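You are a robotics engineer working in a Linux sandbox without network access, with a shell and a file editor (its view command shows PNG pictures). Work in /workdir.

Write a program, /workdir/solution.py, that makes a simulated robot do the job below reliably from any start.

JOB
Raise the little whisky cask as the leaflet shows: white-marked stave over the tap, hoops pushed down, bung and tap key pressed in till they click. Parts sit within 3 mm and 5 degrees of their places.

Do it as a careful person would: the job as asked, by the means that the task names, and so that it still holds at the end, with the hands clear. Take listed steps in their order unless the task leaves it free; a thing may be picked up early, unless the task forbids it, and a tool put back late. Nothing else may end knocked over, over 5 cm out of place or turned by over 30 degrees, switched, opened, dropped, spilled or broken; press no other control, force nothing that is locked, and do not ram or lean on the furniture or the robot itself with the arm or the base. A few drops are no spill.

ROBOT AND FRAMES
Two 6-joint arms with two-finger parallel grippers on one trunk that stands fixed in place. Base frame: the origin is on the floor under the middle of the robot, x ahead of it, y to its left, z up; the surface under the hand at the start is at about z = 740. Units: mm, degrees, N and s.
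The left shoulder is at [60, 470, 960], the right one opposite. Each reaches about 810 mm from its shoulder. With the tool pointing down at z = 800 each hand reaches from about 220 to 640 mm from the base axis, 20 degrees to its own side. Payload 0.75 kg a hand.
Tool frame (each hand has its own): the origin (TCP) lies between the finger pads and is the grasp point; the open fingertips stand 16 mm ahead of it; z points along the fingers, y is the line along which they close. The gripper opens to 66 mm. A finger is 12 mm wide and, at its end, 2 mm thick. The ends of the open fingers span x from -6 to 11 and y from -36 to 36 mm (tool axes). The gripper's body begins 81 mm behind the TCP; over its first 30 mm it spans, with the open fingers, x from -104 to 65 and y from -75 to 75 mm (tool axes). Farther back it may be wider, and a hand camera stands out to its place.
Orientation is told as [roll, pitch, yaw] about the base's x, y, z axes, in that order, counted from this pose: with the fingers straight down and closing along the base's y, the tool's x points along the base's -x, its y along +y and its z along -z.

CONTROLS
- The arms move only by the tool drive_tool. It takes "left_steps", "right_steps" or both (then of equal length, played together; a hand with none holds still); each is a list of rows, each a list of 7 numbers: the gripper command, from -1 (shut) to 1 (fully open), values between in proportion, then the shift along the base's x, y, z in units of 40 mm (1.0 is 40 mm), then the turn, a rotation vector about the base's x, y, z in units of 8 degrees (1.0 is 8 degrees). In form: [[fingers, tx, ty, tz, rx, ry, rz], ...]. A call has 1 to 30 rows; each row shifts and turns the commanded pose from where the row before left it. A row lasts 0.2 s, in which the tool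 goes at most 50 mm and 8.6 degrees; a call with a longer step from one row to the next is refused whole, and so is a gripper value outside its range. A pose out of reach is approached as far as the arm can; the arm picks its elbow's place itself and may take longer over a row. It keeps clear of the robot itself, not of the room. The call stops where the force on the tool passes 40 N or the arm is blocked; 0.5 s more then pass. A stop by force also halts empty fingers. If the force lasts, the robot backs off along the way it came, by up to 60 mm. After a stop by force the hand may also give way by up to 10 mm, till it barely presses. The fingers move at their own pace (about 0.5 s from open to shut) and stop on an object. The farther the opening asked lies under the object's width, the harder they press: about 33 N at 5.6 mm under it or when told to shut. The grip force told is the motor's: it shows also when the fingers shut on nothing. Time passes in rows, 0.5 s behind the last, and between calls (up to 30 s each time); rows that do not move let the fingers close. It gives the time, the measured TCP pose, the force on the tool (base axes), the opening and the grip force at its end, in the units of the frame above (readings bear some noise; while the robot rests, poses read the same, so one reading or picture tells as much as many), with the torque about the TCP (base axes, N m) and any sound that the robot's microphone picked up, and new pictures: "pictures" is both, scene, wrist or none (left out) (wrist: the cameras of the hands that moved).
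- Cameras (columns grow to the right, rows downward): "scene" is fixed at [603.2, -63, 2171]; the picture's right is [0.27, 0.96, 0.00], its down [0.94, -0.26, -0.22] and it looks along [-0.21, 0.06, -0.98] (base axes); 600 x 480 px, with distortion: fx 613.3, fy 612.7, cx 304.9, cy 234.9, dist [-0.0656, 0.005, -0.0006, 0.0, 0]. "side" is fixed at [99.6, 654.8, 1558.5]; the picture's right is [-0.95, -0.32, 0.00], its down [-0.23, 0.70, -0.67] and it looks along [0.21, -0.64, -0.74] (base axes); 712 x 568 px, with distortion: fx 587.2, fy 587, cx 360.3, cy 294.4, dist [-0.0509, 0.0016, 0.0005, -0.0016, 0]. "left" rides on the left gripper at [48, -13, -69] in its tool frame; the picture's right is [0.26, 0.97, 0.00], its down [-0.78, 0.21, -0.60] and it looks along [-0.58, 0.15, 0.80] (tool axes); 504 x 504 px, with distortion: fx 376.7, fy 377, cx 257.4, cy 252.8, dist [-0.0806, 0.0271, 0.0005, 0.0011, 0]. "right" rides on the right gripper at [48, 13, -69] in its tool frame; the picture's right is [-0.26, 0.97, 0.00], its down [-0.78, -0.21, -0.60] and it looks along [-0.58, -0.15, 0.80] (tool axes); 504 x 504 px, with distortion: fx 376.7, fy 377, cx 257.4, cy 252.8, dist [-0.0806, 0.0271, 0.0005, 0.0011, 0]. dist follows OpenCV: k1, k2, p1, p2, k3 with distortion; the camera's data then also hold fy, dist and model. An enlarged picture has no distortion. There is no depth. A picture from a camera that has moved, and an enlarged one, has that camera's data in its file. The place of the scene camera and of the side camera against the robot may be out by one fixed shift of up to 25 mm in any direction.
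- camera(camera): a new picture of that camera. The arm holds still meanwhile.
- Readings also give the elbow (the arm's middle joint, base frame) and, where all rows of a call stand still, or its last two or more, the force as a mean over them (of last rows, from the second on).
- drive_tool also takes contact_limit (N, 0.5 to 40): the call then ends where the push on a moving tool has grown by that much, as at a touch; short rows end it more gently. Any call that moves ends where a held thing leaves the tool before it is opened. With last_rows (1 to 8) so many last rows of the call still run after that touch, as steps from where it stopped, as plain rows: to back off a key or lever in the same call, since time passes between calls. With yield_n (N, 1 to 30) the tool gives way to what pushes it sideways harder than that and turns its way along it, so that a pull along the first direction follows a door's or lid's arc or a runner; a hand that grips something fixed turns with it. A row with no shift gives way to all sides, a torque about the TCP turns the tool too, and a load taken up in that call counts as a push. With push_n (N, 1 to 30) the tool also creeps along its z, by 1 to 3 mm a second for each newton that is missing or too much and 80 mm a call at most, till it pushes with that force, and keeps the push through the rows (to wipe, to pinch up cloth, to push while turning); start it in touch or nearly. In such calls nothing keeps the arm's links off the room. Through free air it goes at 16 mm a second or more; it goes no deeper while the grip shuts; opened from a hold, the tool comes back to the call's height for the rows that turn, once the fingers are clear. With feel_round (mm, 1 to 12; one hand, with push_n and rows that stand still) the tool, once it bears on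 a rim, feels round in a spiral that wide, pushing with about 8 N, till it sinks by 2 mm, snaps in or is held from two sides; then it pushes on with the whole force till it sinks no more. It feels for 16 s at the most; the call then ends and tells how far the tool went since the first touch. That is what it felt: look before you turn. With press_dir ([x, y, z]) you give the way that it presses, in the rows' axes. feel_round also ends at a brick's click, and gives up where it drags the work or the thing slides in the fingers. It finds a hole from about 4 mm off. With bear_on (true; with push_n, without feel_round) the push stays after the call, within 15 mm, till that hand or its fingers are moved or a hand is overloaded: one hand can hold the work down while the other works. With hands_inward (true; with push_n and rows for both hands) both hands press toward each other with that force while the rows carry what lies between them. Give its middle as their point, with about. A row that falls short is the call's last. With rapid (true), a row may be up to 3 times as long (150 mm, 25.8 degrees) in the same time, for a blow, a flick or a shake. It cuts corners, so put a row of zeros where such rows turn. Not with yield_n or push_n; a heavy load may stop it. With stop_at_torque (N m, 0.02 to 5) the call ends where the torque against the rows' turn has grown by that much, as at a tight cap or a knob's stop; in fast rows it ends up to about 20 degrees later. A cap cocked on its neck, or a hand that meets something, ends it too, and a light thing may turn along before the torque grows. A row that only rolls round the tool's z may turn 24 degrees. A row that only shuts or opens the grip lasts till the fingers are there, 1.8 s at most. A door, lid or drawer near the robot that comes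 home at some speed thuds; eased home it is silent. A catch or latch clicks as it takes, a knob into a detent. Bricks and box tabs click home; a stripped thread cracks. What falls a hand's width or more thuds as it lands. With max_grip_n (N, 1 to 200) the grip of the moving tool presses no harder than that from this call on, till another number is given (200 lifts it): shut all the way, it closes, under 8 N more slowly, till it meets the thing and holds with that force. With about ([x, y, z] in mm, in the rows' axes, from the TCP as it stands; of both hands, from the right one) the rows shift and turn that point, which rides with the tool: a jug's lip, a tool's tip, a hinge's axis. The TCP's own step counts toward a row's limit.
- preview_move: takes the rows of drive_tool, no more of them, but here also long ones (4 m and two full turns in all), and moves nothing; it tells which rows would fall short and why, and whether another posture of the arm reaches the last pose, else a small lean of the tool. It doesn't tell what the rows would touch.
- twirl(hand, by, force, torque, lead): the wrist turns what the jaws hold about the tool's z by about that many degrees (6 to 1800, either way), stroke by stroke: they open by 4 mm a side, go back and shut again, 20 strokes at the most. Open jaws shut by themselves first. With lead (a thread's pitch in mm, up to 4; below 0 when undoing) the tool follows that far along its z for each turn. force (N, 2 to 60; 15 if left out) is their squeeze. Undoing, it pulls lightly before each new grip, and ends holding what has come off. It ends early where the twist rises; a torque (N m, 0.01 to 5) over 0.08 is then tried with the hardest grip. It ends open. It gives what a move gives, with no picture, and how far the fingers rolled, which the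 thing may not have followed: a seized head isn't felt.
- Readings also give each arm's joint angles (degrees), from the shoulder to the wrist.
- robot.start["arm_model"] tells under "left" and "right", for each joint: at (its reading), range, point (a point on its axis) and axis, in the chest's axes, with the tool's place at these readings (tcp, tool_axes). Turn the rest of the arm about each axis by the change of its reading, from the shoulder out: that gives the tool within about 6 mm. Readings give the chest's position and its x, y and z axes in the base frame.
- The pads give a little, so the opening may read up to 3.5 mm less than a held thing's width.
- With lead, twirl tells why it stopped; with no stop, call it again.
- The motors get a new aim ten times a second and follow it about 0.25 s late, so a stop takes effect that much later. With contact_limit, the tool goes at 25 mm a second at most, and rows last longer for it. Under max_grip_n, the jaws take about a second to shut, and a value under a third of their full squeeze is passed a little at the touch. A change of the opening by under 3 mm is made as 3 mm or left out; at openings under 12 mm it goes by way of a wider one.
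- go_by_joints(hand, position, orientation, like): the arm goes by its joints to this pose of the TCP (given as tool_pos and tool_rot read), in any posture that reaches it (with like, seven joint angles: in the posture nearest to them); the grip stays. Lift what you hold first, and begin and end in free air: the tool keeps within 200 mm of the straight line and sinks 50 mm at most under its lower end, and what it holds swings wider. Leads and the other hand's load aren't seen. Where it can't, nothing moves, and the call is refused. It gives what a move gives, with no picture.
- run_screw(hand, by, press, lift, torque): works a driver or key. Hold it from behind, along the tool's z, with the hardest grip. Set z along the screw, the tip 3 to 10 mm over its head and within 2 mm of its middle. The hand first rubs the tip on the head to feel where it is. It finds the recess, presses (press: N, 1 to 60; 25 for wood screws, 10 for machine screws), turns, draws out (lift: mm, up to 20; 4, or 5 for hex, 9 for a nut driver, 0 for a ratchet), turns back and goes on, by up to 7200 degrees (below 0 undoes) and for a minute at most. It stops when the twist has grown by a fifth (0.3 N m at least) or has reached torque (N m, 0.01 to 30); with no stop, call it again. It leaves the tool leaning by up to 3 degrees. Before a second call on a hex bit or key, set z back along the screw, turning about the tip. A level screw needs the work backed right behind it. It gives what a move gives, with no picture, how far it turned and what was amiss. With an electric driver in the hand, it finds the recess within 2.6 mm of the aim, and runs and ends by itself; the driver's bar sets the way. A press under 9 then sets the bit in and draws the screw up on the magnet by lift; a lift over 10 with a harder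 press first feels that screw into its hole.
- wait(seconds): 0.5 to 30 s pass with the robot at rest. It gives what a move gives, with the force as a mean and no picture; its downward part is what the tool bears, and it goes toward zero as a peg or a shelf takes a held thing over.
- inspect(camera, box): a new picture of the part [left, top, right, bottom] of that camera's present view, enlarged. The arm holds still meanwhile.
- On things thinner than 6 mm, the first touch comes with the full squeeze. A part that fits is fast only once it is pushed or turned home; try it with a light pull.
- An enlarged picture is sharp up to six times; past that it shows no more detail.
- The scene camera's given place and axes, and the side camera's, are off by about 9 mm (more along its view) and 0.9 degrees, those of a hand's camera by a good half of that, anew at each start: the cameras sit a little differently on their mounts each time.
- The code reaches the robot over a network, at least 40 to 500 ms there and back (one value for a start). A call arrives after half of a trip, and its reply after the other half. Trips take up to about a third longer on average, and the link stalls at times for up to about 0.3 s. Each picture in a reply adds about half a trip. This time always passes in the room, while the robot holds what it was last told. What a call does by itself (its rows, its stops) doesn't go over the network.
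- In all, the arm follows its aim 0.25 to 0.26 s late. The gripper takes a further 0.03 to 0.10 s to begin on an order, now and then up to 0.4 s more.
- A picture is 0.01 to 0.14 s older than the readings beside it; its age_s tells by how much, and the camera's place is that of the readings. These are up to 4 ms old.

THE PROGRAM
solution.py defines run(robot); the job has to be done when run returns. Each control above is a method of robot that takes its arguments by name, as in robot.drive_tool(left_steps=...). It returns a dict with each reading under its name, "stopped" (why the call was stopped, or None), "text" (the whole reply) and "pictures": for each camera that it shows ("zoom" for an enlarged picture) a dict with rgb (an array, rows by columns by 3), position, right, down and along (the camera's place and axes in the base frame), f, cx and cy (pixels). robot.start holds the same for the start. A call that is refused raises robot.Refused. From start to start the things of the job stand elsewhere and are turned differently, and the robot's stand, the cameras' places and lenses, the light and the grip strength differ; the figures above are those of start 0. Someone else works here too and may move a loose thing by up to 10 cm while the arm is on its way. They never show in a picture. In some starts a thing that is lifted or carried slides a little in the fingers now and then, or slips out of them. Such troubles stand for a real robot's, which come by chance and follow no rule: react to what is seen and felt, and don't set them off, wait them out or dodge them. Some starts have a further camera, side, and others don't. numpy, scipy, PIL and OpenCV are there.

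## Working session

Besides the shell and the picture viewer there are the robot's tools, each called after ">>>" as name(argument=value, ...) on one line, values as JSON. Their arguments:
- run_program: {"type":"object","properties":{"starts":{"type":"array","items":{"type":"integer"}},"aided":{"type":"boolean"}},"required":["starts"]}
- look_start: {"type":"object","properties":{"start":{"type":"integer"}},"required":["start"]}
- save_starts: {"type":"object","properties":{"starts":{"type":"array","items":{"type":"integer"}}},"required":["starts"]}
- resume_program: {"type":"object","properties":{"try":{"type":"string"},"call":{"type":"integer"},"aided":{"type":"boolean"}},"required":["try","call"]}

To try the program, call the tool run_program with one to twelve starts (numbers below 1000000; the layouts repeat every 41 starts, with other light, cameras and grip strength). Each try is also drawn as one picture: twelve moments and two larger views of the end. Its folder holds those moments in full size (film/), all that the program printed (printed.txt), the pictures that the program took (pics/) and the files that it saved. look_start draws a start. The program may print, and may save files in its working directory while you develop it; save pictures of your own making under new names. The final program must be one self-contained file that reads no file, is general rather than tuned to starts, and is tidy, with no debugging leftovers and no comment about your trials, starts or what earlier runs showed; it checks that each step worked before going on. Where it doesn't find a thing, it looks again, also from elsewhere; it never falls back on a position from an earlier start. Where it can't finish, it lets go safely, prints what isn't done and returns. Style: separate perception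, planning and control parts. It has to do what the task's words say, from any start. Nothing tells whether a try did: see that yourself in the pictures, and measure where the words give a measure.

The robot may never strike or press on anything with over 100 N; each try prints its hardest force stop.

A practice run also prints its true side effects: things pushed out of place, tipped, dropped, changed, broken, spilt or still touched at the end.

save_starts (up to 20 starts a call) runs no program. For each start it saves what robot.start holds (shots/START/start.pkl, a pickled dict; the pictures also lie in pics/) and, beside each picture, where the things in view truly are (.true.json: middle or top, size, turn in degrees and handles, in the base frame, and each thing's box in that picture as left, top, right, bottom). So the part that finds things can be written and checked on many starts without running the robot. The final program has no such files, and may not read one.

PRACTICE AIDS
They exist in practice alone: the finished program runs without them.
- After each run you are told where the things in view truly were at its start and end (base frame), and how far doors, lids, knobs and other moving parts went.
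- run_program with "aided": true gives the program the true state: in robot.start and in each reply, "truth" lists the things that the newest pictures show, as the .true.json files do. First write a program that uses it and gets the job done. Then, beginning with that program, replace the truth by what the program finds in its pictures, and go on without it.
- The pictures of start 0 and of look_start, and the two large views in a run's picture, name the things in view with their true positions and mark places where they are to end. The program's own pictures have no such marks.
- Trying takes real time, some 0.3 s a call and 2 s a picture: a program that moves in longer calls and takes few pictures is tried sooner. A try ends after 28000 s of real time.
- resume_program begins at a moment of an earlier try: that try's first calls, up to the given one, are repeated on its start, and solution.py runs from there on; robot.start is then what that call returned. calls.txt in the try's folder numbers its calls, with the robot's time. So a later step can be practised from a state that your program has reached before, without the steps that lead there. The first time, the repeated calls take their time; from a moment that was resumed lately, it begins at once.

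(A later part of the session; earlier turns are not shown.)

View /workdir/tmp/a.png

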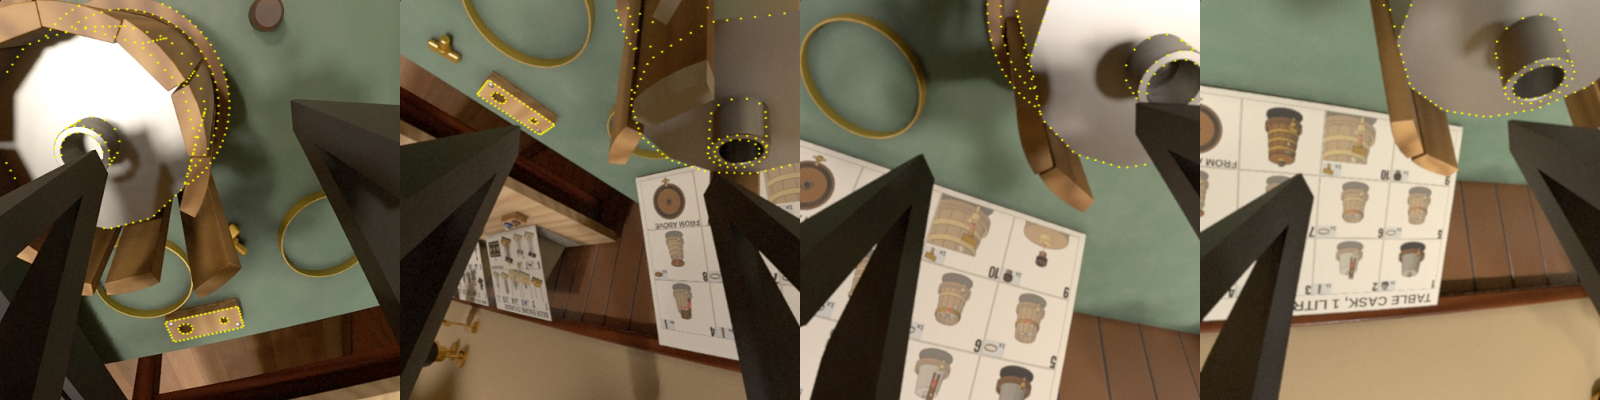

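```bash
cd /workdir; ls -la . src tmp | head -120; wc -l src/*.py
```

```text
.:
total 124
drwxr-xr-x 10 agent agent  4096 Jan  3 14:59 .
drwxr-xr-x 22 root  root   4096 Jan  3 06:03 ..
drwxr-xr-x  2 agent agent  4096 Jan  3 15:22 __pycache__
-rwxr-xr-x  1 agent agent   195 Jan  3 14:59 build.sh
drwxr-xr-x  2 agent agent  4096 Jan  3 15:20 old
drwxr-xr-x  2 agent agent  4096 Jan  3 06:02 pics
drwxr-xr-x 36 agent agent  4096 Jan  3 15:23 runs
drwxr-xr-x 42 agent agent  4096 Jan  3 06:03 shots
-rw-r--r--  1 agent agent 72729 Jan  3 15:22 solution.py
drwxr-xr-x  2 agent agent  4096 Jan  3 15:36 src
drwxr-xr-x  3 agent agent  4096 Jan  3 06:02 start0
drwxr-xr-x  2 agent agent  4096 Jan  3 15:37 tmp

src:
total 112
drwxr-xr-x  2 agent agent  4096 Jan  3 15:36 .
drwxr-xr-x 10 agent agent  4096 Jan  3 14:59 ..
-rw-r--r--  1 agent agent  7220 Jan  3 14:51 10_geometry.py
-rw-r--r--  1 agent agent 14185 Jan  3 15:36 20_shapes.py
-rw-r--r--  1 agent agent  4634 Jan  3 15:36 25_world.py
-rw-r--r--  1 agent agent 14600 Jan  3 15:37 30_pictures.py
-rw-r--r--  1 agent agent  5866 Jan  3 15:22 35_calibration.py
-rw-r--r--  1 agent agent  2987 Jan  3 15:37 40_things.py
-rw-r--r--  1 agent agent  4659 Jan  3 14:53 50_paths.py
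-rw-r--r--  1 agent agent  7452 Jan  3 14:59 55_routes.py
-rw-r--r--  1 agent agent  5885 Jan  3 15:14 60_servo.py
-rw-r--r--  1 agent agent  6324 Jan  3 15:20 65_hands.py
-rw-r--r--  1 agent agent  2153 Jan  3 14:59 70_job.py
-rw-r--r--  1 agent agent  5099 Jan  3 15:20 dev_trace.py

tmp:
total 28848
drwxr-xr-x  2 agent agent    4096 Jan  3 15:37 .
drwxr-xr-x 10 agent agent    4096 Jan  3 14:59 ..
-rw-r--r--  1 agent agent  911702 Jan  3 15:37 a.png
-rw-r--r--  1 agent agent  767146 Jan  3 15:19 b.png
-rw-r--r--  1 agent agent    1073 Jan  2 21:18 ba.py
-rw-r--r--  1 agent agent    3260 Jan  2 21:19 ba2.py
-rw-r--r--  1 agent agent    2049 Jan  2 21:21 ba3.py
-rw-r--r--  1 agent agent 2248945 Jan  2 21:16 c.png
-rw-r--r--  1 agent agent  199354 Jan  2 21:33 c1.pkl
-rw-r--r--  1 agent agent    1669 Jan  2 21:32 c1.py
-rw-r--r--  1 agent agent    2228 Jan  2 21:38 c2.py
-rw-r--r--  1 agent agent    1413 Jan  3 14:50 c3.py
-rw-r--r--  1 agent agent     895 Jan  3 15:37 c5.py
-rw-r--r--  1 agent agent     313 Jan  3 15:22 ck_test.py
-rw-r--r--  1 agent agent    4300 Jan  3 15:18 dev.py
-rw-r--r--  1 agent agent     557 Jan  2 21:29 f1.py
-rw-r--r--  1 agent agent    2092 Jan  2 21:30 f2.py
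-rw-r--r--  1 agent agent    3476 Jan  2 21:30 f3.py
-rw-r--r--  1 agent agent     464 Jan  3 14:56 f4.py
-rw-r--r--  1 agent agent     414 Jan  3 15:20 f5.py
-rw-r--r--  1 agent agent    1742 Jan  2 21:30 fing.pkl
-rw-r--r--  1 agent agent    3035 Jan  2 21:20 g.pkl
-rw-r--r--  1 agent agent    1157 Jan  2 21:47 g1.py
-rw-r--r--  1 agent agent    3063 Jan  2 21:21 g2.pkl
-rw-r--r--  1 agent agent     613 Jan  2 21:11 grid.py
-rw-r--r--  1 agent agent     425 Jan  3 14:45 k1.py
-rw-r--r--  1 agent agent     939 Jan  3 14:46 k2.py
-rw-r--r--  1 agent agent    1865 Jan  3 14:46 k3.py
-rw-r--r--  1 agent agent     615 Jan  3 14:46 k4.py
-rw-r--r--  1 agent agent    1488 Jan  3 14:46 k5.py
-rw-r--r--  1 agent agent     992 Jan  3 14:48 k6.py
-rw-r--r--  1 agent agent     880 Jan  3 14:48 k7.py
-rw-r--r--  1 agent agent 3619144 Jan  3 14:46 log.pkl
-rw-r--r--  1 agent agent 2546211 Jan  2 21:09 m0.png
-rw-r--r--  1 agent agent 2748043 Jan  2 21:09 m12.png
-rw-r--r--  1 agent agent 2463830 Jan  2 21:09 m18.png
-rw-r--r--  1 agent agent     400 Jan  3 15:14 m2.py
-rw-r--r--  1 agent agent 2644797 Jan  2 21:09 m24.png
-rw-r--r--  1 agent agent 2595887 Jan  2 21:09 m30.png
-rw-r--r--  1 agent agent 1711757 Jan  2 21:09 m36.png
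-rw-r--r--  1 agent agent 2617749 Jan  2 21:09 m6.png
-rw-r--r--  1 agent agent    2042 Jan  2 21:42 marked.pkl
-rw-r--r--  1 agent agent    2263 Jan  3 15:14 mock.py
-rw-r--r--  1 agent agent     521 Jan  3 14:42 mock0.py
-rw-r--r--  1 agent agent    2909 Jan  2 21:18 model0.py
-rw-r--r--  1 agent agent     666 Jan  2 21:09 mont.py
-rw-r--r--  1 agent agent     457 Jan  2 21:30 nom.pkl
-rw-r--r--  1 agent agent  313854 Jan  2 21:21 o00.png
-rw-r--r--  1 agent agent  314859 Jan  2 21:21 o01.png
-rw-r--r--  1 agent agent  319212 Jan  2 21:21 o02.png
-rw-r--r--  1 agent agent  338623 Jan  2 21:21 o03.png
-rw-r--r--  1 agent agent  365414 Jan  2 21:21 o04.png
-rw-r--r--  1 agent agent  303438 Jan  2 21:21 o05.png
-rw-r--r--  1 agent agent  363861 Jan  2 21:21 o06.png
-rw-r--r--  1 agent agent  365584 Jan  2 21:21 o07.png
-rw-r--r--  1 agent agent  357093 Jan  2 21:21 o08.png
-rw-r--r--  1 agent agent  348238 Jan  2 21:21 o09.png
-rw-r--r--  1 agent agent    1417 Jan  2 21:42 o1.py
-rw-r--r--  1 agent agent  313057 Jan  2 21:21 o10.png
-rw-r--r--  1 agent agent  483693 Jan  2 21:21 o11.png
-rw-r--r--  1 agent agent     660 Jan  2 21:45 o2.py
-rw-r--r--  1 agent agent    2042 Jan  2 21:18 poses.pkl
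-rw-r--r--  1 agent agent     392 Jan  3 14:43 prev.txt
-rw-r--r--  1 agent agent    1247 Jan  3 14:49 r1.py
-rw-r--r--  1 agent agent    1342 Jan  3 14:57 r2.py
-rw-r--r--  1 agent agent     847 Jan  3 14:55 r3.py
-rw-r--r--  1 agent agent    1863 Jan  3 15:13 s1.py
-rw-r--r--  1 agent agent    1067 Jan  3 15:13 s2.py
-rw-r--r--  1 agent agent    1022 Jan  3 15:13 s3.py
-rw-r--r--  1 agent agent     426 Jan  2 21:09 tr.py
-rw-r--r--  1 agent agent    1142 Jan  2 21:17 tri.py
-rw-r--r--  1 agent agent     924 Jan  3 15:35 u1.py
-rw-r--r--  1 agent agent     444 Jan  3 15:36 u2.py
-rw-r--r--  1 agent agent    1512 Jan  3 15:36 u3.py
-rw-r--r--  1 agent agent     165 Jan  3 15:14 v1.py
-rw-r--r--  1 agent agent     271 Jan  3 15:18 v2.py
-rw-r--r--  1 agent agent     657 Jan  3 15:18 v3.py
-rw-r--r--  1 agent agent    1087 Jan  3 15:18 v4.py
-rw-r--r--  1 agent agent    2274 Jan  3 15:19 v5.py
  201 src/10_geometry.py
  280 src/20_shapes.py
   97 src/25_world.py
  284 src/30_pictures.py
  109 src/35_calibration.py
   60 src/40_things.py
   96 src/50_paths.py
  159 src/55_routes.py
  129 src/60_servo.py
  134 src/65_hands.py
   54 src/70_job.py
   88 src/dev_trace.py
 1691 total
```

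```bash
cd /workdir; cat src/10_geometry.py src/20_shapes.py src/25_world.py
```

```text
"""Raise a small whisky cask: twelve staves, three hoops, lid, bung and tap key.

Parts of this file: geometry, the arms' kinematics, shapes of the things, perception,
planning, control, and the steps of the job.  Units are mm, degrees and N.
"""
import collections
import contextlib
import functools
import itertools

import cv2
import numpy as np
from scipy.sparse.csgraph import dijkstra
from scipy.spatial import ConvexHull
from scipy.spatial.distance import cdist
from scipy.spatial.transform import Rotation

cv2.setNumThreads(1)

# ======================================================================================
# Geometry
# ======================================================================================

EX, EY, EZ = np.eye(3)
RAD = np.pi / 180


def unit(v):
    v = np.asarray(v, float)
    return v / np.maximum(np.linalg.norm(v, axis=-1, keepdims=True), 1e-12)


def length(v):
    return float(np.linalg.norm(v))


def wrap(angle, period=360.0):
    return (angle + period / 2) % period - period / 2


def heading(azimuth):
    return np.array([np.cos(azimuth * RAD), np.sin(azimuth * RAD), 0.0])


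def azimuth_of(v):
    return float(np.degrees(np.arctan2(v[1], v[0])))


def angle_between(a, b):
    return float(np.degrees(np.arccos(np.clip(unit(a) @ unit(b), -1, 1))))


def turn(vector):
    """The rotation matrix of a rotation vector."""
    return Rotation.from_rotvec(np.array(vector, float), degrees=True).as_matrix()


def turn_vector(matrix):
    return Rotation.from_matrix(np.array(matrix)).as_rotvec(degrees=True)


def about(axis, angle):
    """The rotation about x, y or z (0, 1, 2); for many angles, many rotations."""
    angle = np.asarray(angle, float) * RAD
    i, j = (axis + 1) % 3, (axis + 2) % 3
    R = np.zeros(angle.shape + (3, 3))
    R[..., axis, axis] = 1
    R[..., i, i] = R[..., j, j] = np.cos(angle)
    R[..., j, i] = np.sin(angle)
    R[..., i, j] = -R[..., j, i]
    return R


about_x, about_y, about_z = (functools.partial(about, axis) for axis in range(3))


def rotated(R, v):
    return (R @ np.asarray(v, float)[..., None])[..., 0]


class Pose:
    """A rigid placement, or an array of them; a @ b is b, given in a's frame, seen from outside."""
    __slots__ = ("R", "t")

    def __init__(self, R=None, t=(0, 0, 0)):
        self.R = np.eye(3) if R is None else np.asarray(R, float)
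        self.t = np.asarray(t, float)

    @staticmethod
    def stack(poses):
        return Pose([pose.R for pose in poses], [pose.t for pose in poses])

    def __getitem__(self, index):
        return Pose(self.R[index], self.t[index])

    def __matmul__(self, other):
        return Pose(self.R @ other.R, rotated(self.R, other.t) + self.t)

    def __call__(self, points):
        points = np.asarray(points, float)
        return points @ self.R.swapaxes(-1, -2) + (self.t[..., None, :] if points.ndim > 1 else self.t)

    def inverse(self):
        back = self.R.swapaxes(-1, -2)
        return Pose(back, -rotated(back, self.t))

    def local(self, points):
        return (np.asarray(points, float) - self.t) @ self.R

    def shifted(self, shift):
        t = self.t + shift
        return Pose(np.broadcast_to(self.R, t.shape[:-1] + (3, 3)), t)

    def turned(self, vector, centre):
        R = turn(vector)
        return Pose(R @ self.R, rotated(R, self.t - centre) + centre)

    def moved(self, step):
        """Shifted by step[:3] and turned about its own origin by step[3:]."""
        return Pose(turn(step[..., 3:]) @ self.R, self.t + step[..., :3])

    def step_to(self, other):
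        return np.concatenate([other.t - self.t, turn_vector(other.R @ self.R.swapaxes(-1, -2))], -1)


def standing(x, y, z, yaw=0.0):
    return Pose(about_z(yaw), (x, y, z))


def axes_from(z, y):
    """Axes with the given z, and y as near to the given one as can be."""
    z = unit(z)
    x = unit(np.cross(y, z))
    return np.column_stack([x, np.cross(z, x), z])


# ======================================================================================
# Kinematics
# ======================================================================================

HANDS = ("left", "right")
FINGERS_DOWN = np.diag([-1.0, 1.0, -1.0])
UPPER_ARM = np.array([59.55, 0.0, 300.0])
FOREARM = 300.0
WRIST_TO_TCP = 199.7
JOINT_LOW = np.array([-130, -80, 23, -150, 8, -172.0])
JOINT_HIGH = np.array([130, 68, 165, 150, 122, 172.0])


def pose_from_reading(position, angles):
    return Pose(Rotation.from_euler("xyz", angles, degrees=True).as_matrix() @ FINGERS_DOWN, position)


def angles_of(pose):
    return Rotation.from_matrix(pose.R @ FINGERS_DOWN).as_euler("xyz", degrees=True)


class Chain:
    """One arm's links.  Joints count alike on both arms: the left one's readings are mirrored."""

    def __init__(self, hand, start):
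        self.shoulder = np.array(start["arm_model"][hand]["point"][1]) + np.round(start["chest position"])
        self.signs = np.array([-1, 1, 1, -1, 1, -1.0]) if hand == "left" else np.ones(6)

    def joints_of(self, reading):
        return np.delete(np.array(reading, float), 2) * self.signs

    def links(self, q):
        """The tool's pose, and a point and the axis of each joint."""
        waist = about_z(q[..., 0])
        fore = waist @ about_y(q[..., 1] + q[..., 2])
        rolled = fore @ about_z(q[..., 3])
        tool = rolled @ about_y(q[..., 4]) @ about_z(q[..., 5])
        elbow = self.shoulder + waist @ about_y(q[..., 1]) @ UPPER_ARM
        wrist = elbow + fore[..., 2] * FOREARM
        shoulder = self.shoulder + 0 * elbow
        points = np.stack([shoulder, shoulder, elbow, wrist, wrist, wrist], -2)
        axes = np.stack([waist[..., 2], waist[..., 1], waist[..., 1], fore[..., 2], rolled[..., 1], tool[..., 2]], -2)
        return Pose(tool, wrist + tool[..., 2] * WRIST_TO_TCP), points, axes

    def tool(self, q):
        return self.links(q)[0]

    def jacobian(self, q, point=None):
        """The step (mm, degrees) of the tool, or of a point riding on it, for one degree of each joint."""
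        tool, points, axes = self.links(q)
        levers = (tool.t if point is None else point)[..., None, :] - points
        return np.concatenate([np.cross(axes, levers) * RAD, axes], -1).swapaxes(-1, -2)

    def solve(self, pose):
        """The joints for a pose (elbow up, wrist bent forward); not numbers where it is too far."""
        wrist = pose.t - pose.R[..., 2] * WRIST_TO_TCP - self.shoulder
        upper, bend = length(UPPER_ARM), np.arctan2(UPPER_ARM[0], UPPER_ARM[2])
        cosine = ((wrist ** 2).sum(-1) - upper ** 2 - FOREARM ** 2) / (2 * upper * FOREARM)
        elbow = np.arccos(np.where(np.abs(cosine) <= 1, cosine, np.nan))
        lean = np.arctan2(np.hypot(wrist[..., 0], wrist[..., 1]), wrist[..., 2])
        lean = lean - np.arctan2(FOREARM * np.sin(elbow), upper + FOREARM * cosine) - bend
        waist = np.arctan2(wrist[..., 1], wrist[..., 0])
        M = (about_z(waist / RAD) @ about_y((lean + elbow + bend) / RAD)).swapaxes(-1, -2) @ pose.R
        return np.stack([waist, lean, elbow + bend, np.arctan2(M[..., 1, 2], M[..., 0, 2]),
                         np.arccos(np.clip(M[..., 2, 2], -1, 1)), np.arctan2(M[..., 2, 1], -M[..., 2, 0])], -1) / RAD
# ======================================================================================
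# Shapes of the things, each in its own frame
# ======================================================================================

TABLE = 740.0


def line(a, b, count):
    """Points along a straight edge, each with its direction."""
    a, b = np.asarray(a, float), np.asarray(b, float)
    along = (np.arange(count) + 0.5) / count
    return np.c_[a + (b - a) * along[:, None], np.tile(unit(b - a), (count, 1))]


def outline(corners, spacing):
    pairs = zip(corners, np.roll(corners, -1, axis=0))
    return np.vstack([line(a, b, max(1, round(length(b - a) / spacing))) for a, b in pairs])


def circle(radius, z, count, x=0.0, y=0.0):
    a = (np.arange(count) + 0.5) / count * 2 * np.pi
    return np.c_[x + radius * np.cos(a), y + radius * np.sin(a), z + 0 * a, -np.sin(a), np.cos(a), 0 * a]


def flanks(radius, low, high, eye, count, x=0.0):
    """The two sides of an upright cylinder as the eye sees them."""
    toward = eye - (x, 0, 0)
    half = np.degrees(np.arccos(min(radius / max(length(toward[:2]), 1e-6), 1)))
    feet = [radius * heading(azimuth_of(toward) + s * half) + (x, 0, 0) for s in (-1, 1)]
    return np.vstack([line(foot + low * EZ, foot + high * EZ, count) for foot in feet])


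def box_corners(x0, x1, y0, y1, z):
    return np.array([[x0, y0, z], [x1, y0, z], [x1, y1, z], [x0, y1, z]], float)


class Solid:
    """A convex body, kept as its corners and its faces' planes."""

    def __init__(self, corners, planes=None):
        self.corners = np.asarray(corners, float)
        if planes is None:
            planes = np.unique(np.round(ConvexHull(self.corners).equations, 4), axis=0)
        self.planes = planes
        self.low, self.high = self.corners.min(0), self.corners.max(0)
        self.centre = (self.low + self.high) / 2
        self.radius = np.linalg.norm(self.corners - self.centre, axis=1).max()

    def placed(self, pose):
        normals = self.planes[:, :3] @ pose.R.T
        return Solid(pose(self.corners), np.c_[normals, self.planes[:, 3] - normals @ pose.t])

    def gap(self, points):
        """How far points lie outside (never too much), below 0 inside."""
        return (points @ self.planes[:, :3].T + self.planes[:, 3]).max(-1)

    def hides(self, points, eye, grown=-0.25):
        result = np.zeros(len(points), bool)
        passing = np.linalg.norm(np.cross(unit(points - eye), self.centre - eye), axis=1) < self.radius + 3
        if passing.any():
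            start = points[passing] @ self.planes[:, :3].T + self.planes[:, 3] - grown
            rate = (self.planes[:, :3] @ eye + self.planes[:, 3] - grown) - start
            with np.errstate(all="ignore"):
                cross = -start / rate
            enter = np.where(rate < 0, cross, 0).max(1)
            leave = np.where(rate >= 0, cross, 1).min(1)
            result[passing] = np.maximum(enter, 0) < np.minimum(leave, 1)
        return result


def block(x0, x1, y0, y1, z0, z1):
    return Solid(list(itertools.product((x0, x1), (y0, y1), (z0, z1))))


def drum(radius, low, high, x=0.0, sides=20):
    return Solid(np.vstack([circle(radius, z, sides, x)[:, :3] for z in (low, high)]))


def ring_solids(section, pieces):
    piece = Solid([r * heading(a) + z * EZ for a in np.linspace(0, 360 / pieces, 3) for r, z in section])
    return [piece.placed(Pose(about_z(360 / pieces * k))) for k in range(pieces)]


class Shape:
    """Edges to look for, solids that hide edges and stand in the way, and points on the skin.

    A loose thing also has its rests: the poses in which it lies on the table, each with a
    sketch of the edges that show from anywhere above.  It looks the same after a turn by period.
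    """
    fixed_edges = np.zeros((0, 6))
    solids, rests, period = (), (), 360

    def edges(self, eye):
        return self.fixed_edges


class BaseShape(Shape):
    """The stand with its groove, the twelve-sided liner and the tap.  The tap points along +x."""
    FLOOR, RIM, TOP, NECK = 62.2, 71.9, 168.4, 188.1
    FOOT_APOTHEM, TOP_APOTHEM = 57.0, 47.8
    TAP_X, TAP_TOP, TAP_BOTTOM, TAP_RADIUS, PIPE = 89.2, 92.1, 70.1, 10.3, 78.4

    def __init__(self):
        corners = np.array([heading(15 + 30 * k) for k in range(12)]) / np.cos(15 * RAD)
        top = corners * self.TOP_APOTHEM + self.TOP * EZ
        foot = corners * self.FOOT_APOTHEM + self.FLOOR * EZ
        self.fixed_edges = np.vstack(
            [outline(top, 4), outline(foot, 10)] + [line(a, b, 7) for a, b in zip(top, foot)]
            + [circle(11.8, self.NECK, 20), circle(9.0, self.NECK, 16), circle(11.8, self.TOP, 12),
               circle(77.1, self.RIM, 90), circle(68.7, self.RIM, 72), circle(77.1, 46.6, 40),
               circle(self.TAP_RADIUS, self.TAP_TOP, 24, self.TAP_X), circle(6.3, self.TAP_TOP, 14, self.TAP_X)])
        self.solids = [Solid(np.vstack([top, foot])), drum(11.8, self.TOP, self.NECK), drum(77.1, 46.6, self.FLOOR, sides=32),
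                       drum(self.TAP_RADIUS, self.TAP_BOTTOM, self.TAP_TOP, self.TAP_X)]
        self.solids += ring_solids(list(itertools.product((69.3, 77.1), (self.FLOOR, self.RIM))), 12)

    def edges(self, eye):
        across = unit(np.cross(EX, eye - self.PIPE * EZ)) * 4.5
        pipe = [line((57, 0, self.PIPE) + s * across, (77, 0, self.PIPE) + s * across, 5) for s in (-1, 1)]
        return np.vstack([self.fixed_edges, flanks(11.8, self.TOP, self.NECK, eye, 4), *pipe,
                          flanks(self.TAP_RADIUS, self.TAP_BOTTOM, self.TAP_TOP, eye, 4, self.TAP_X)])


class StaveShape(Shape):
    """The origin is in the middle of the foot; z runs to the narrow top, the rounded side faces -y."""
    LENGTH, THICKNESS = 140.0, 9.0

    def __init__(self):
        def section(outer, inner, z):
            return np.array([[-inner, 4.5, z], [inner, 4.5, z], [outer, -2.4, z], [outer / 2, -4.0, z],
                             [0, -4.5, z], [-outer / 2, -4.0, z], [-outer, -2.4, z]])
        top, foot = section(13.75, 11.6, self.LENGTH), section(16.6, 14.9, 0.0)
        sides = [line(top[k], foot[k], 12) for k in (0, 1, 2, 6)]
        self.fixed_edges = np.vstack([outline(top, 3.5), outline(foot, 5), *sides])
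        self.solids = [Solid(np.vstack([top, foot]))]
        self.skin = np.vstack([top, foot, *[side[:, :3] for side in sides]])
        sketch = outline(np.array([top[2], foot[2], foot[6], top[6]]), 7)
        self.rests = [(Pose(about_x(roll), (0, 0, 4.5)), sketch) for roll in (-90, 90)]


class RackShape(Shape):
    """The board with two rows of six slots.  The origin is under the first slot."""
    TOP, SLOT_FLOOR = 21.7, 5.0
    SLOTS = [(64.0 * row, 37.0 * place) for place in range(6) for row in range(2)]

    def __init__(self):
        top = box_corners(-27.9, 92.0, -17.4, 202.7, self.TOP)
        foot = top * (1, 1, 0)
        slots = [outline(box_corners(x - 17.9, x + 17.9, y - 5.6, y + 5.6, self.TOP), 8) for x, y in self.SLOTS]
        self.fixed_edges = np.vstack([outline(top, 5), outline(foot, 12), *slots])
        self.solids = [Solid(np.vstack([top, foot]))]

    def slot(self, index):
        return standing(*self.SLOTS[index], self.SLOT_FLOOR)


class HolderShape(Shape):
    """The block with a hole for the bung and one for the key."""
    TOP, BUNG_X, KEY_X = 17.2, -28.0, 28.0

    def __init__(self):
        top = box_corners(-51.8, 51.8, -20.9, 20.9, self.TOP)
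        self.fixed_edges = np.vstack([outline(top, 6), circle(9.9, self.TOP, 10, self.BUNG_X), circle(5.8, self.TOP, 6, self.KEY_X)])
        self.solids = [Solid(np.vstack([top, top * (1, 1, 0)]))]


class HoopShape(Shape):
    """A slightly tapered band; the origin is in the middle of its wide, lower edge."""
    HEIGHT, WALL, period = 14.0, 1.7, 15

    def __init__(self, radius):
        self.radius, self.top_radius = radius, radius - 1.2
        section = [(r + side * self.WALL / 2, z) for r, z in ((self.top_radius, self.HEIGHT), (radius, 0)) for side in (-1, 1)]
        self.fixed_edges = np.vstack([circle(r, z, 60) for r, z in section])
        self.solids = ring_solids([(r + 0.4 * (r < radius - z / 12), z) for r, z in section], 24)
        self.skin = self.fixed_edges[::3, :3]
        self.rests = [(Pose(), np.vstack([circle(self.top_radius, self.HEIGHT, 36), circle(radius, 0, 24)]))]


class LidShape(Shape):
    """A disc on a spigot, with a brass collar round the bung's hole."""
    RADIUS, UNDERSIDE, FACE, COLLAR, TOP, period = 55.8, 8.4, 18.2, 15.8, 34.0, 15

    def __init__(self):
        above = np.vstack([circle(self.RADIUS, self.FACE, 60), circle(self.COLLAR, self.TOP, 24), circle(9.3, self.TOP, 16)])
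        self.fixed_edges = np.vstack([above, circle(self.RADIUS, self.UNDERSIDE, 30), circle(self.COLLAR, self.FACE, 24)])
        self.solids = [drum(43, 0, self.UNDERSIDE), drum(self.RADIUS, self.UNDERSIDE, self.FACE, sides=36), drum(self.COLLAR, self.FACE, self.TOP)]
        self.skin = np.vstack([solid.corners[::2] for solid in self.solids[:2]])
        self.rests = [(Pose(), above[::2])]

    def edges(self, eye):
        return np.vstack([self.fixed_edges, flanks(self.COLLAR, self.FACE, self.TOP, eye, 4)])


class BungShape(Shape):
    """A cork shank under a dark, bevelled head; the origin is at the shank's tip."""
    SHANK, BEVEL, TOP, RADIUS, period = 15.2, 28.0, 31.0, 14.0, 15

    def __init__(self):
        head = np.vstack([circle(self.RADIUS, self.SHANK, 28), circle(self.RADIUS, self.BEVEL, 28), circle(11, self.TOP, 24)])
        self.fixed_edges = np.vstack([head, circle(9, 2.5, 14)])
        self.solids = [Solid(head[::2, :3]), drum(9, 2.5, self.SHANK)]
        self.skin = np.vstack([head[::4, :3], circle(8, 0, 8)[:, :3]])
        profile = np.array([(side * r, 0, z) for side in (-1, 1) for r, z in ((9, 1), (9, 15), (14, 15), (14, 30))[::side]], float)
        self.rests = [(Pose(), head[28::2]), (Pose(about_x(90), (0, 0, self.RADIUS)), outline(profile, 4))]

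    def edges(self, eye):
        return np.vstack([self.fixed_edges, flanks(self.RADIUS, self.SHANK, self.BEVEL, eye, 5), flanks(9, 2.5, self.SHANK, eye, 5)])


class KeyShape(Shape):
    """Shank, flange and paddle, along z from the shank's tip; the paddle's width lies along x."""
    SHANK, FLANGE, TOP, WIDTH, THICKNESS, ROUNDING, period = 18.0, 23.0, 39.5, 37.2, 6.6, 2.0, 180

    def __init__(self):
        self.middle = (self.FLANGE + self.TOP) / 2 * EZ
        self.half = np.array([self.WIDTH, self.THICKNESS, self.TOP - self.FLANGE]) / 2
        self.fixed_edges = np.vstack([circle(4.0, 0, 14), circle(7.3, self.SHANK, 20), circle(7.3, self.FLANGE, 14)])
        paddle = self.middle + (self.half - 0.5) * np.array(list(itertools.product((-1, 1), repeat=3)))
        self.solids = [drum(4.9, 1, self.SHANK, sides=12), drum(7.3, self.SHANK, self.FLANGE, sides=14), Solid(paddle)]
        self.skin = np.vstack([paddle, circle(5, 0, 6)[:, :3], circle(7.3, 20, 6)[:, :3]])
        steps = ((5, 0), (5, self.FLANGE - 3), (9, self.FLANGE), (self.half[0], self.FLANGE), (self.half[0], self.TOP))
        sketch = outline(np.array([(side * r, 0, z) for side in (-1, 1) for r, z in steps[::side]]), 4)
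        self.rests = [(Pose(about_x(103), (0, 0, 12.5)), sketch)]

    def edges(self, eye):
        """Of the paddle's rounded edges, only those on its outline show."""
        edges = [self.fixed_edges, flanks(4.9, 1.5, self.SHANK, eye, 7), flanks(7.3, self.SHANK, self.FLANGE, eye, 2)]
        for axis, signs in itertools.product(range(3), itertools.product((-1, 1), repeat=2)):
            along, corner = np.eye(3)[axis] * (self.half - self.ROUNDING), np.insert(signs, axis, 0)
            middle = self.middle + corner * (self.half - self.ROUNDING)
            out = unit(np.cross(along, eye - middle))
            out *= np.sign(out @ corner)
            if (out * corner >= 0).all():
                edges.append(line(middle - along, middle + along, round(length(along) / 1.3)) + np.r_[self.ROUNDING * out, 0, 0, 0])
        return np.vstack(edges)


FINGERTIP = np.array([3.2, 0.0, 16.3])


def finger_point(x, outward, z, side, width):
    return np.array([x, side * (width / 2 + outward), z])


def finger_edges(width):
    """The outline of the fingers that their own camera sees, in the tool's frame."""
    edges = []
    for side in (-1, 1):
        near, far = finger_point(8.0, 0, 16.4, side, width), finger_point(-1.7, -0.1, 16.1, side, width)
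        edges += [line(near, far, 10)[1:-1], line(far, finger_point(-18.9, 4.7, -31, side, width), 24)[1:],
                  line(near + (0, side * 2, 0), finger_point(17.6, 22.3, -31, side, width), 24)[1:24 if width > 45 else 12]]
    return np.vstack(edges)


def finger_solids(width):
    """Each finger's blade and its root."""
    blade = [(8, 0, 16.4), (-1.7, 0, 16.4), (8, 2, 16.4), (-1.7, 2, 16.4),
             (17.6, 4.7, -31), (-18.9, 4.7, -31), (17.6, 22.3, -31), (-18.9, 22.3, -31)]
    root = blade[4:] + [(x, d, -81) for x in (-36, 28) for d in (6, 42)]
    return [Solid([finger_point(*p, side, width) for p in part]) for side in (-1, 1) for part in (blade, root)]


@functools.lru_cache(maxsize=None)
def hand_balls(width):
    """Balls (x, y, z, radius) in the tool's frame that stand for fingers, rail, cameras and motor."""
    balls = [(x, y, -98, 22) for x in (-12, 12) for y in range(-56, 57, 28)]
    balls += [(-82, 0, -112, 34), (-45, 0, -125, 24), (53, -9, -75, 20), (53, 9, -75, 20), (0, 0, -135, 36), (0, 0, -170, 36)]
    for side in (-1, 1):
        for back in (0, 0.07, 0.15, 0.23, 0.32, 0.42, 0.53, 0.66, 0.82, 1):
            xs, outwards = (8 + 9.6 * back, 3.2 - 3.8 * back, -1.7 - 17.2 * back), (4.7 * back, 2 + 20.3 * back)
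            balls += [(*finger_point(x, d, 16.4 - 47.4 * back, side, width), 0) for x in xs for d in outwards]
        balls += [(*finger_point(x, d, z, side, width), 16) for x, d, z in ((-8, 18, -46), (10, 18, -46), (-14, 24, -68), (12, 24, -68))]
    return np.array(balls, float)


BASE, RACK, HOLDER = BaseShape(), RackShape(), HolderShape()
STAVE, LID, BUNG, KEY = StaveShape(), LidShape(), BungShape(), KeyShape()
HOOPS = [HoopShape(radius) for radius in (64.0, 60.45, 57.05)]



# ======================================================================================
# What is known of the bench and the arms
# ======================================================================================
# The bench's frame has its origin on the table under the cask's axis; the tap points along -x.

BASE_POSE = standing(0, 0, 0, 180)
RACK_POSE = standing(11.0, 135.9, 0)
HOLDER_POSE = standing(-15.6, -305.6, 0)
FIXTURES = [(BASE, BASE_POSE), (RACK, RACK_POSE), (HOLDER, HOLDER_POSE)]
FIXTURE_SOLIDS = [solid.placed(pose) for shape, pose in FIXTURES for solid in shape.solids]
TABLE_TOP = block(-900, 900, -900, 900, -200, 0)
LOOSE_LAYER = block(-900, 900, -900, 900, -200, 42)
KEEP_OUT = [Solid([(x, y, z) for y in (-270, 230) for x, z in ((235, 0), (235, 60), (340, 330), (700, 330), (700, 0))]),
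            block(-160, 700, 395, 1200, 0, 150), block(120, 700, -500, -315, 365, 560), block(420, 900, -900, 1200, 0, 900)]
LEAN = 5.0


def stave_seat(place, lift=0.0, out=0.0, lean=LEAN):
    """A stave's pose at one of the twelve places, counted from the tap; lift goes along the liner."""
    inner_edge = Pose(about_x(-lean), (0, -BASE.FOOT_APOTHEM - out + lift * np.tan(LEAN * RAD), BASE.FLOOR + lift))
    return standing(0, 0, 0, 270 + 30 * place) @ inner_edge @ Pose(t=(0, -STAVE.THICKNESS / 2, 0))


class Thing:
    """A loose part.  Its pose is None while nobody knows where it is."""

    def __init__(self, name, shape, pose=None):
        self.name, self.shape, self.pose, self.sure = name, shape, pose, pose is not None

    def solids(self):
        return [] if self.pose is None else [solid.placed(self.pose) for solid in self.shape.solids]


class Arm:
    """One arm: its readings, what it holds, and the calibration that turns readings into true poses."""

    def __init__(self, hand, start):
        self.hand, self.chain = hand, Chain(hand, start)
        self.offsets, self.mount, self.stand = np.zeros(6), Pose(), standing(-400, 0, -TABLE)
        self.held, self.grip = None, None
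        self.read(start)

    def read(self, reply):
        told = self.chain.joints_of(reply[self.hand + "_joint angles"])
        pose = pose_from_reading(reply[self.hand + "_tool_pos"], reply[self.hand + "_tool_rot"])
        J, weights = self.chain.jacobian(told), np.array([0.1, 0.1, 0.1, 1, 1, 1])
        self.q = told + np.linalg.solve(J.T * weights @ J + np.eye(6), J.T * weights @ self.chain.tool(told).step_to(pose))
        self.width = reply[self.hand + "_gripper_width"]
        if self.held:
            self.held.pose = self.tool @ self.grip.inverse()

    @property
    def tool(self):
        return self.tool_at(self.q)

    def tool_at(self, q):
        return self.stand @ self.chain.tool(q + self.offsets)

    def jacobian(self):
        return np.kron(np.eye(2), self.stand.R) @ self.chain.jacobian(self.q + self.offsets)

    def joints_for(self, tool, spare=0.0):
        """The readings that go with a tool pose; not numbers unless all joints have that much to spare."""
        q = self.chain.solve(self.stand.inverse() @ tool) - self.offsets
        usable = ((q > JOINT_LOW + spare) & (q < JOINT_HIGH - spare)).all(-1, keepdims=True)
        return np.where(usable, q, np.nan)

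    def balls(self, q, width, load=()):
        """Centres and radii of balls that stand for the arm, the hand and points that it carries."""
        tool, joints, _ = self.chain.links(q + self.offsets)
        hand = np.vstack([hand_balls(round(width)), np.c_[np.reshape(load, (-1, 3)), np.zeros(len(load))]])
        share = np.linspace(0, 1, 7)[:, None]
        limbs = [joints[..., [a], :] * (1 - share) + joints[..., [a + 1], :] * share for a in (1, 2)]
        centres = np.concatenate([tool(hand[:, :3])] + limbs, -2)
        return self.stand(centres), np.r_[hand[:, 3], np.full(14, 42.0)]

    def plate(self):
        """The plate that the arms stand on; it ends short of the table."""
        edge = min(200.0, self.stand.inverse().t[0] - 195)
        return block(-400, edge, -700, 700, 0, 835).placed(self.stand)


class World:
    """The arms and the parts.  A grip is the tool's pose in the frame of the thing it holds."""

    def __init__(self, start):
        self.arms = [Arm(hand, start) for hand in HANDS]
        self.staves = [Thing("stave", STAVE, RACK_POSE @ RACK.slot(index)) for index in range(12)]
        self.things = list(self.staves)

    def other(self, arm):
        return self.arms[1 - self.arms.index(arm)]

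    def solids(self, without=()):
        return FIXTURE_SOLIDS + [solid for thing in self.things if thing not in without for solid in thing.solids()]
```

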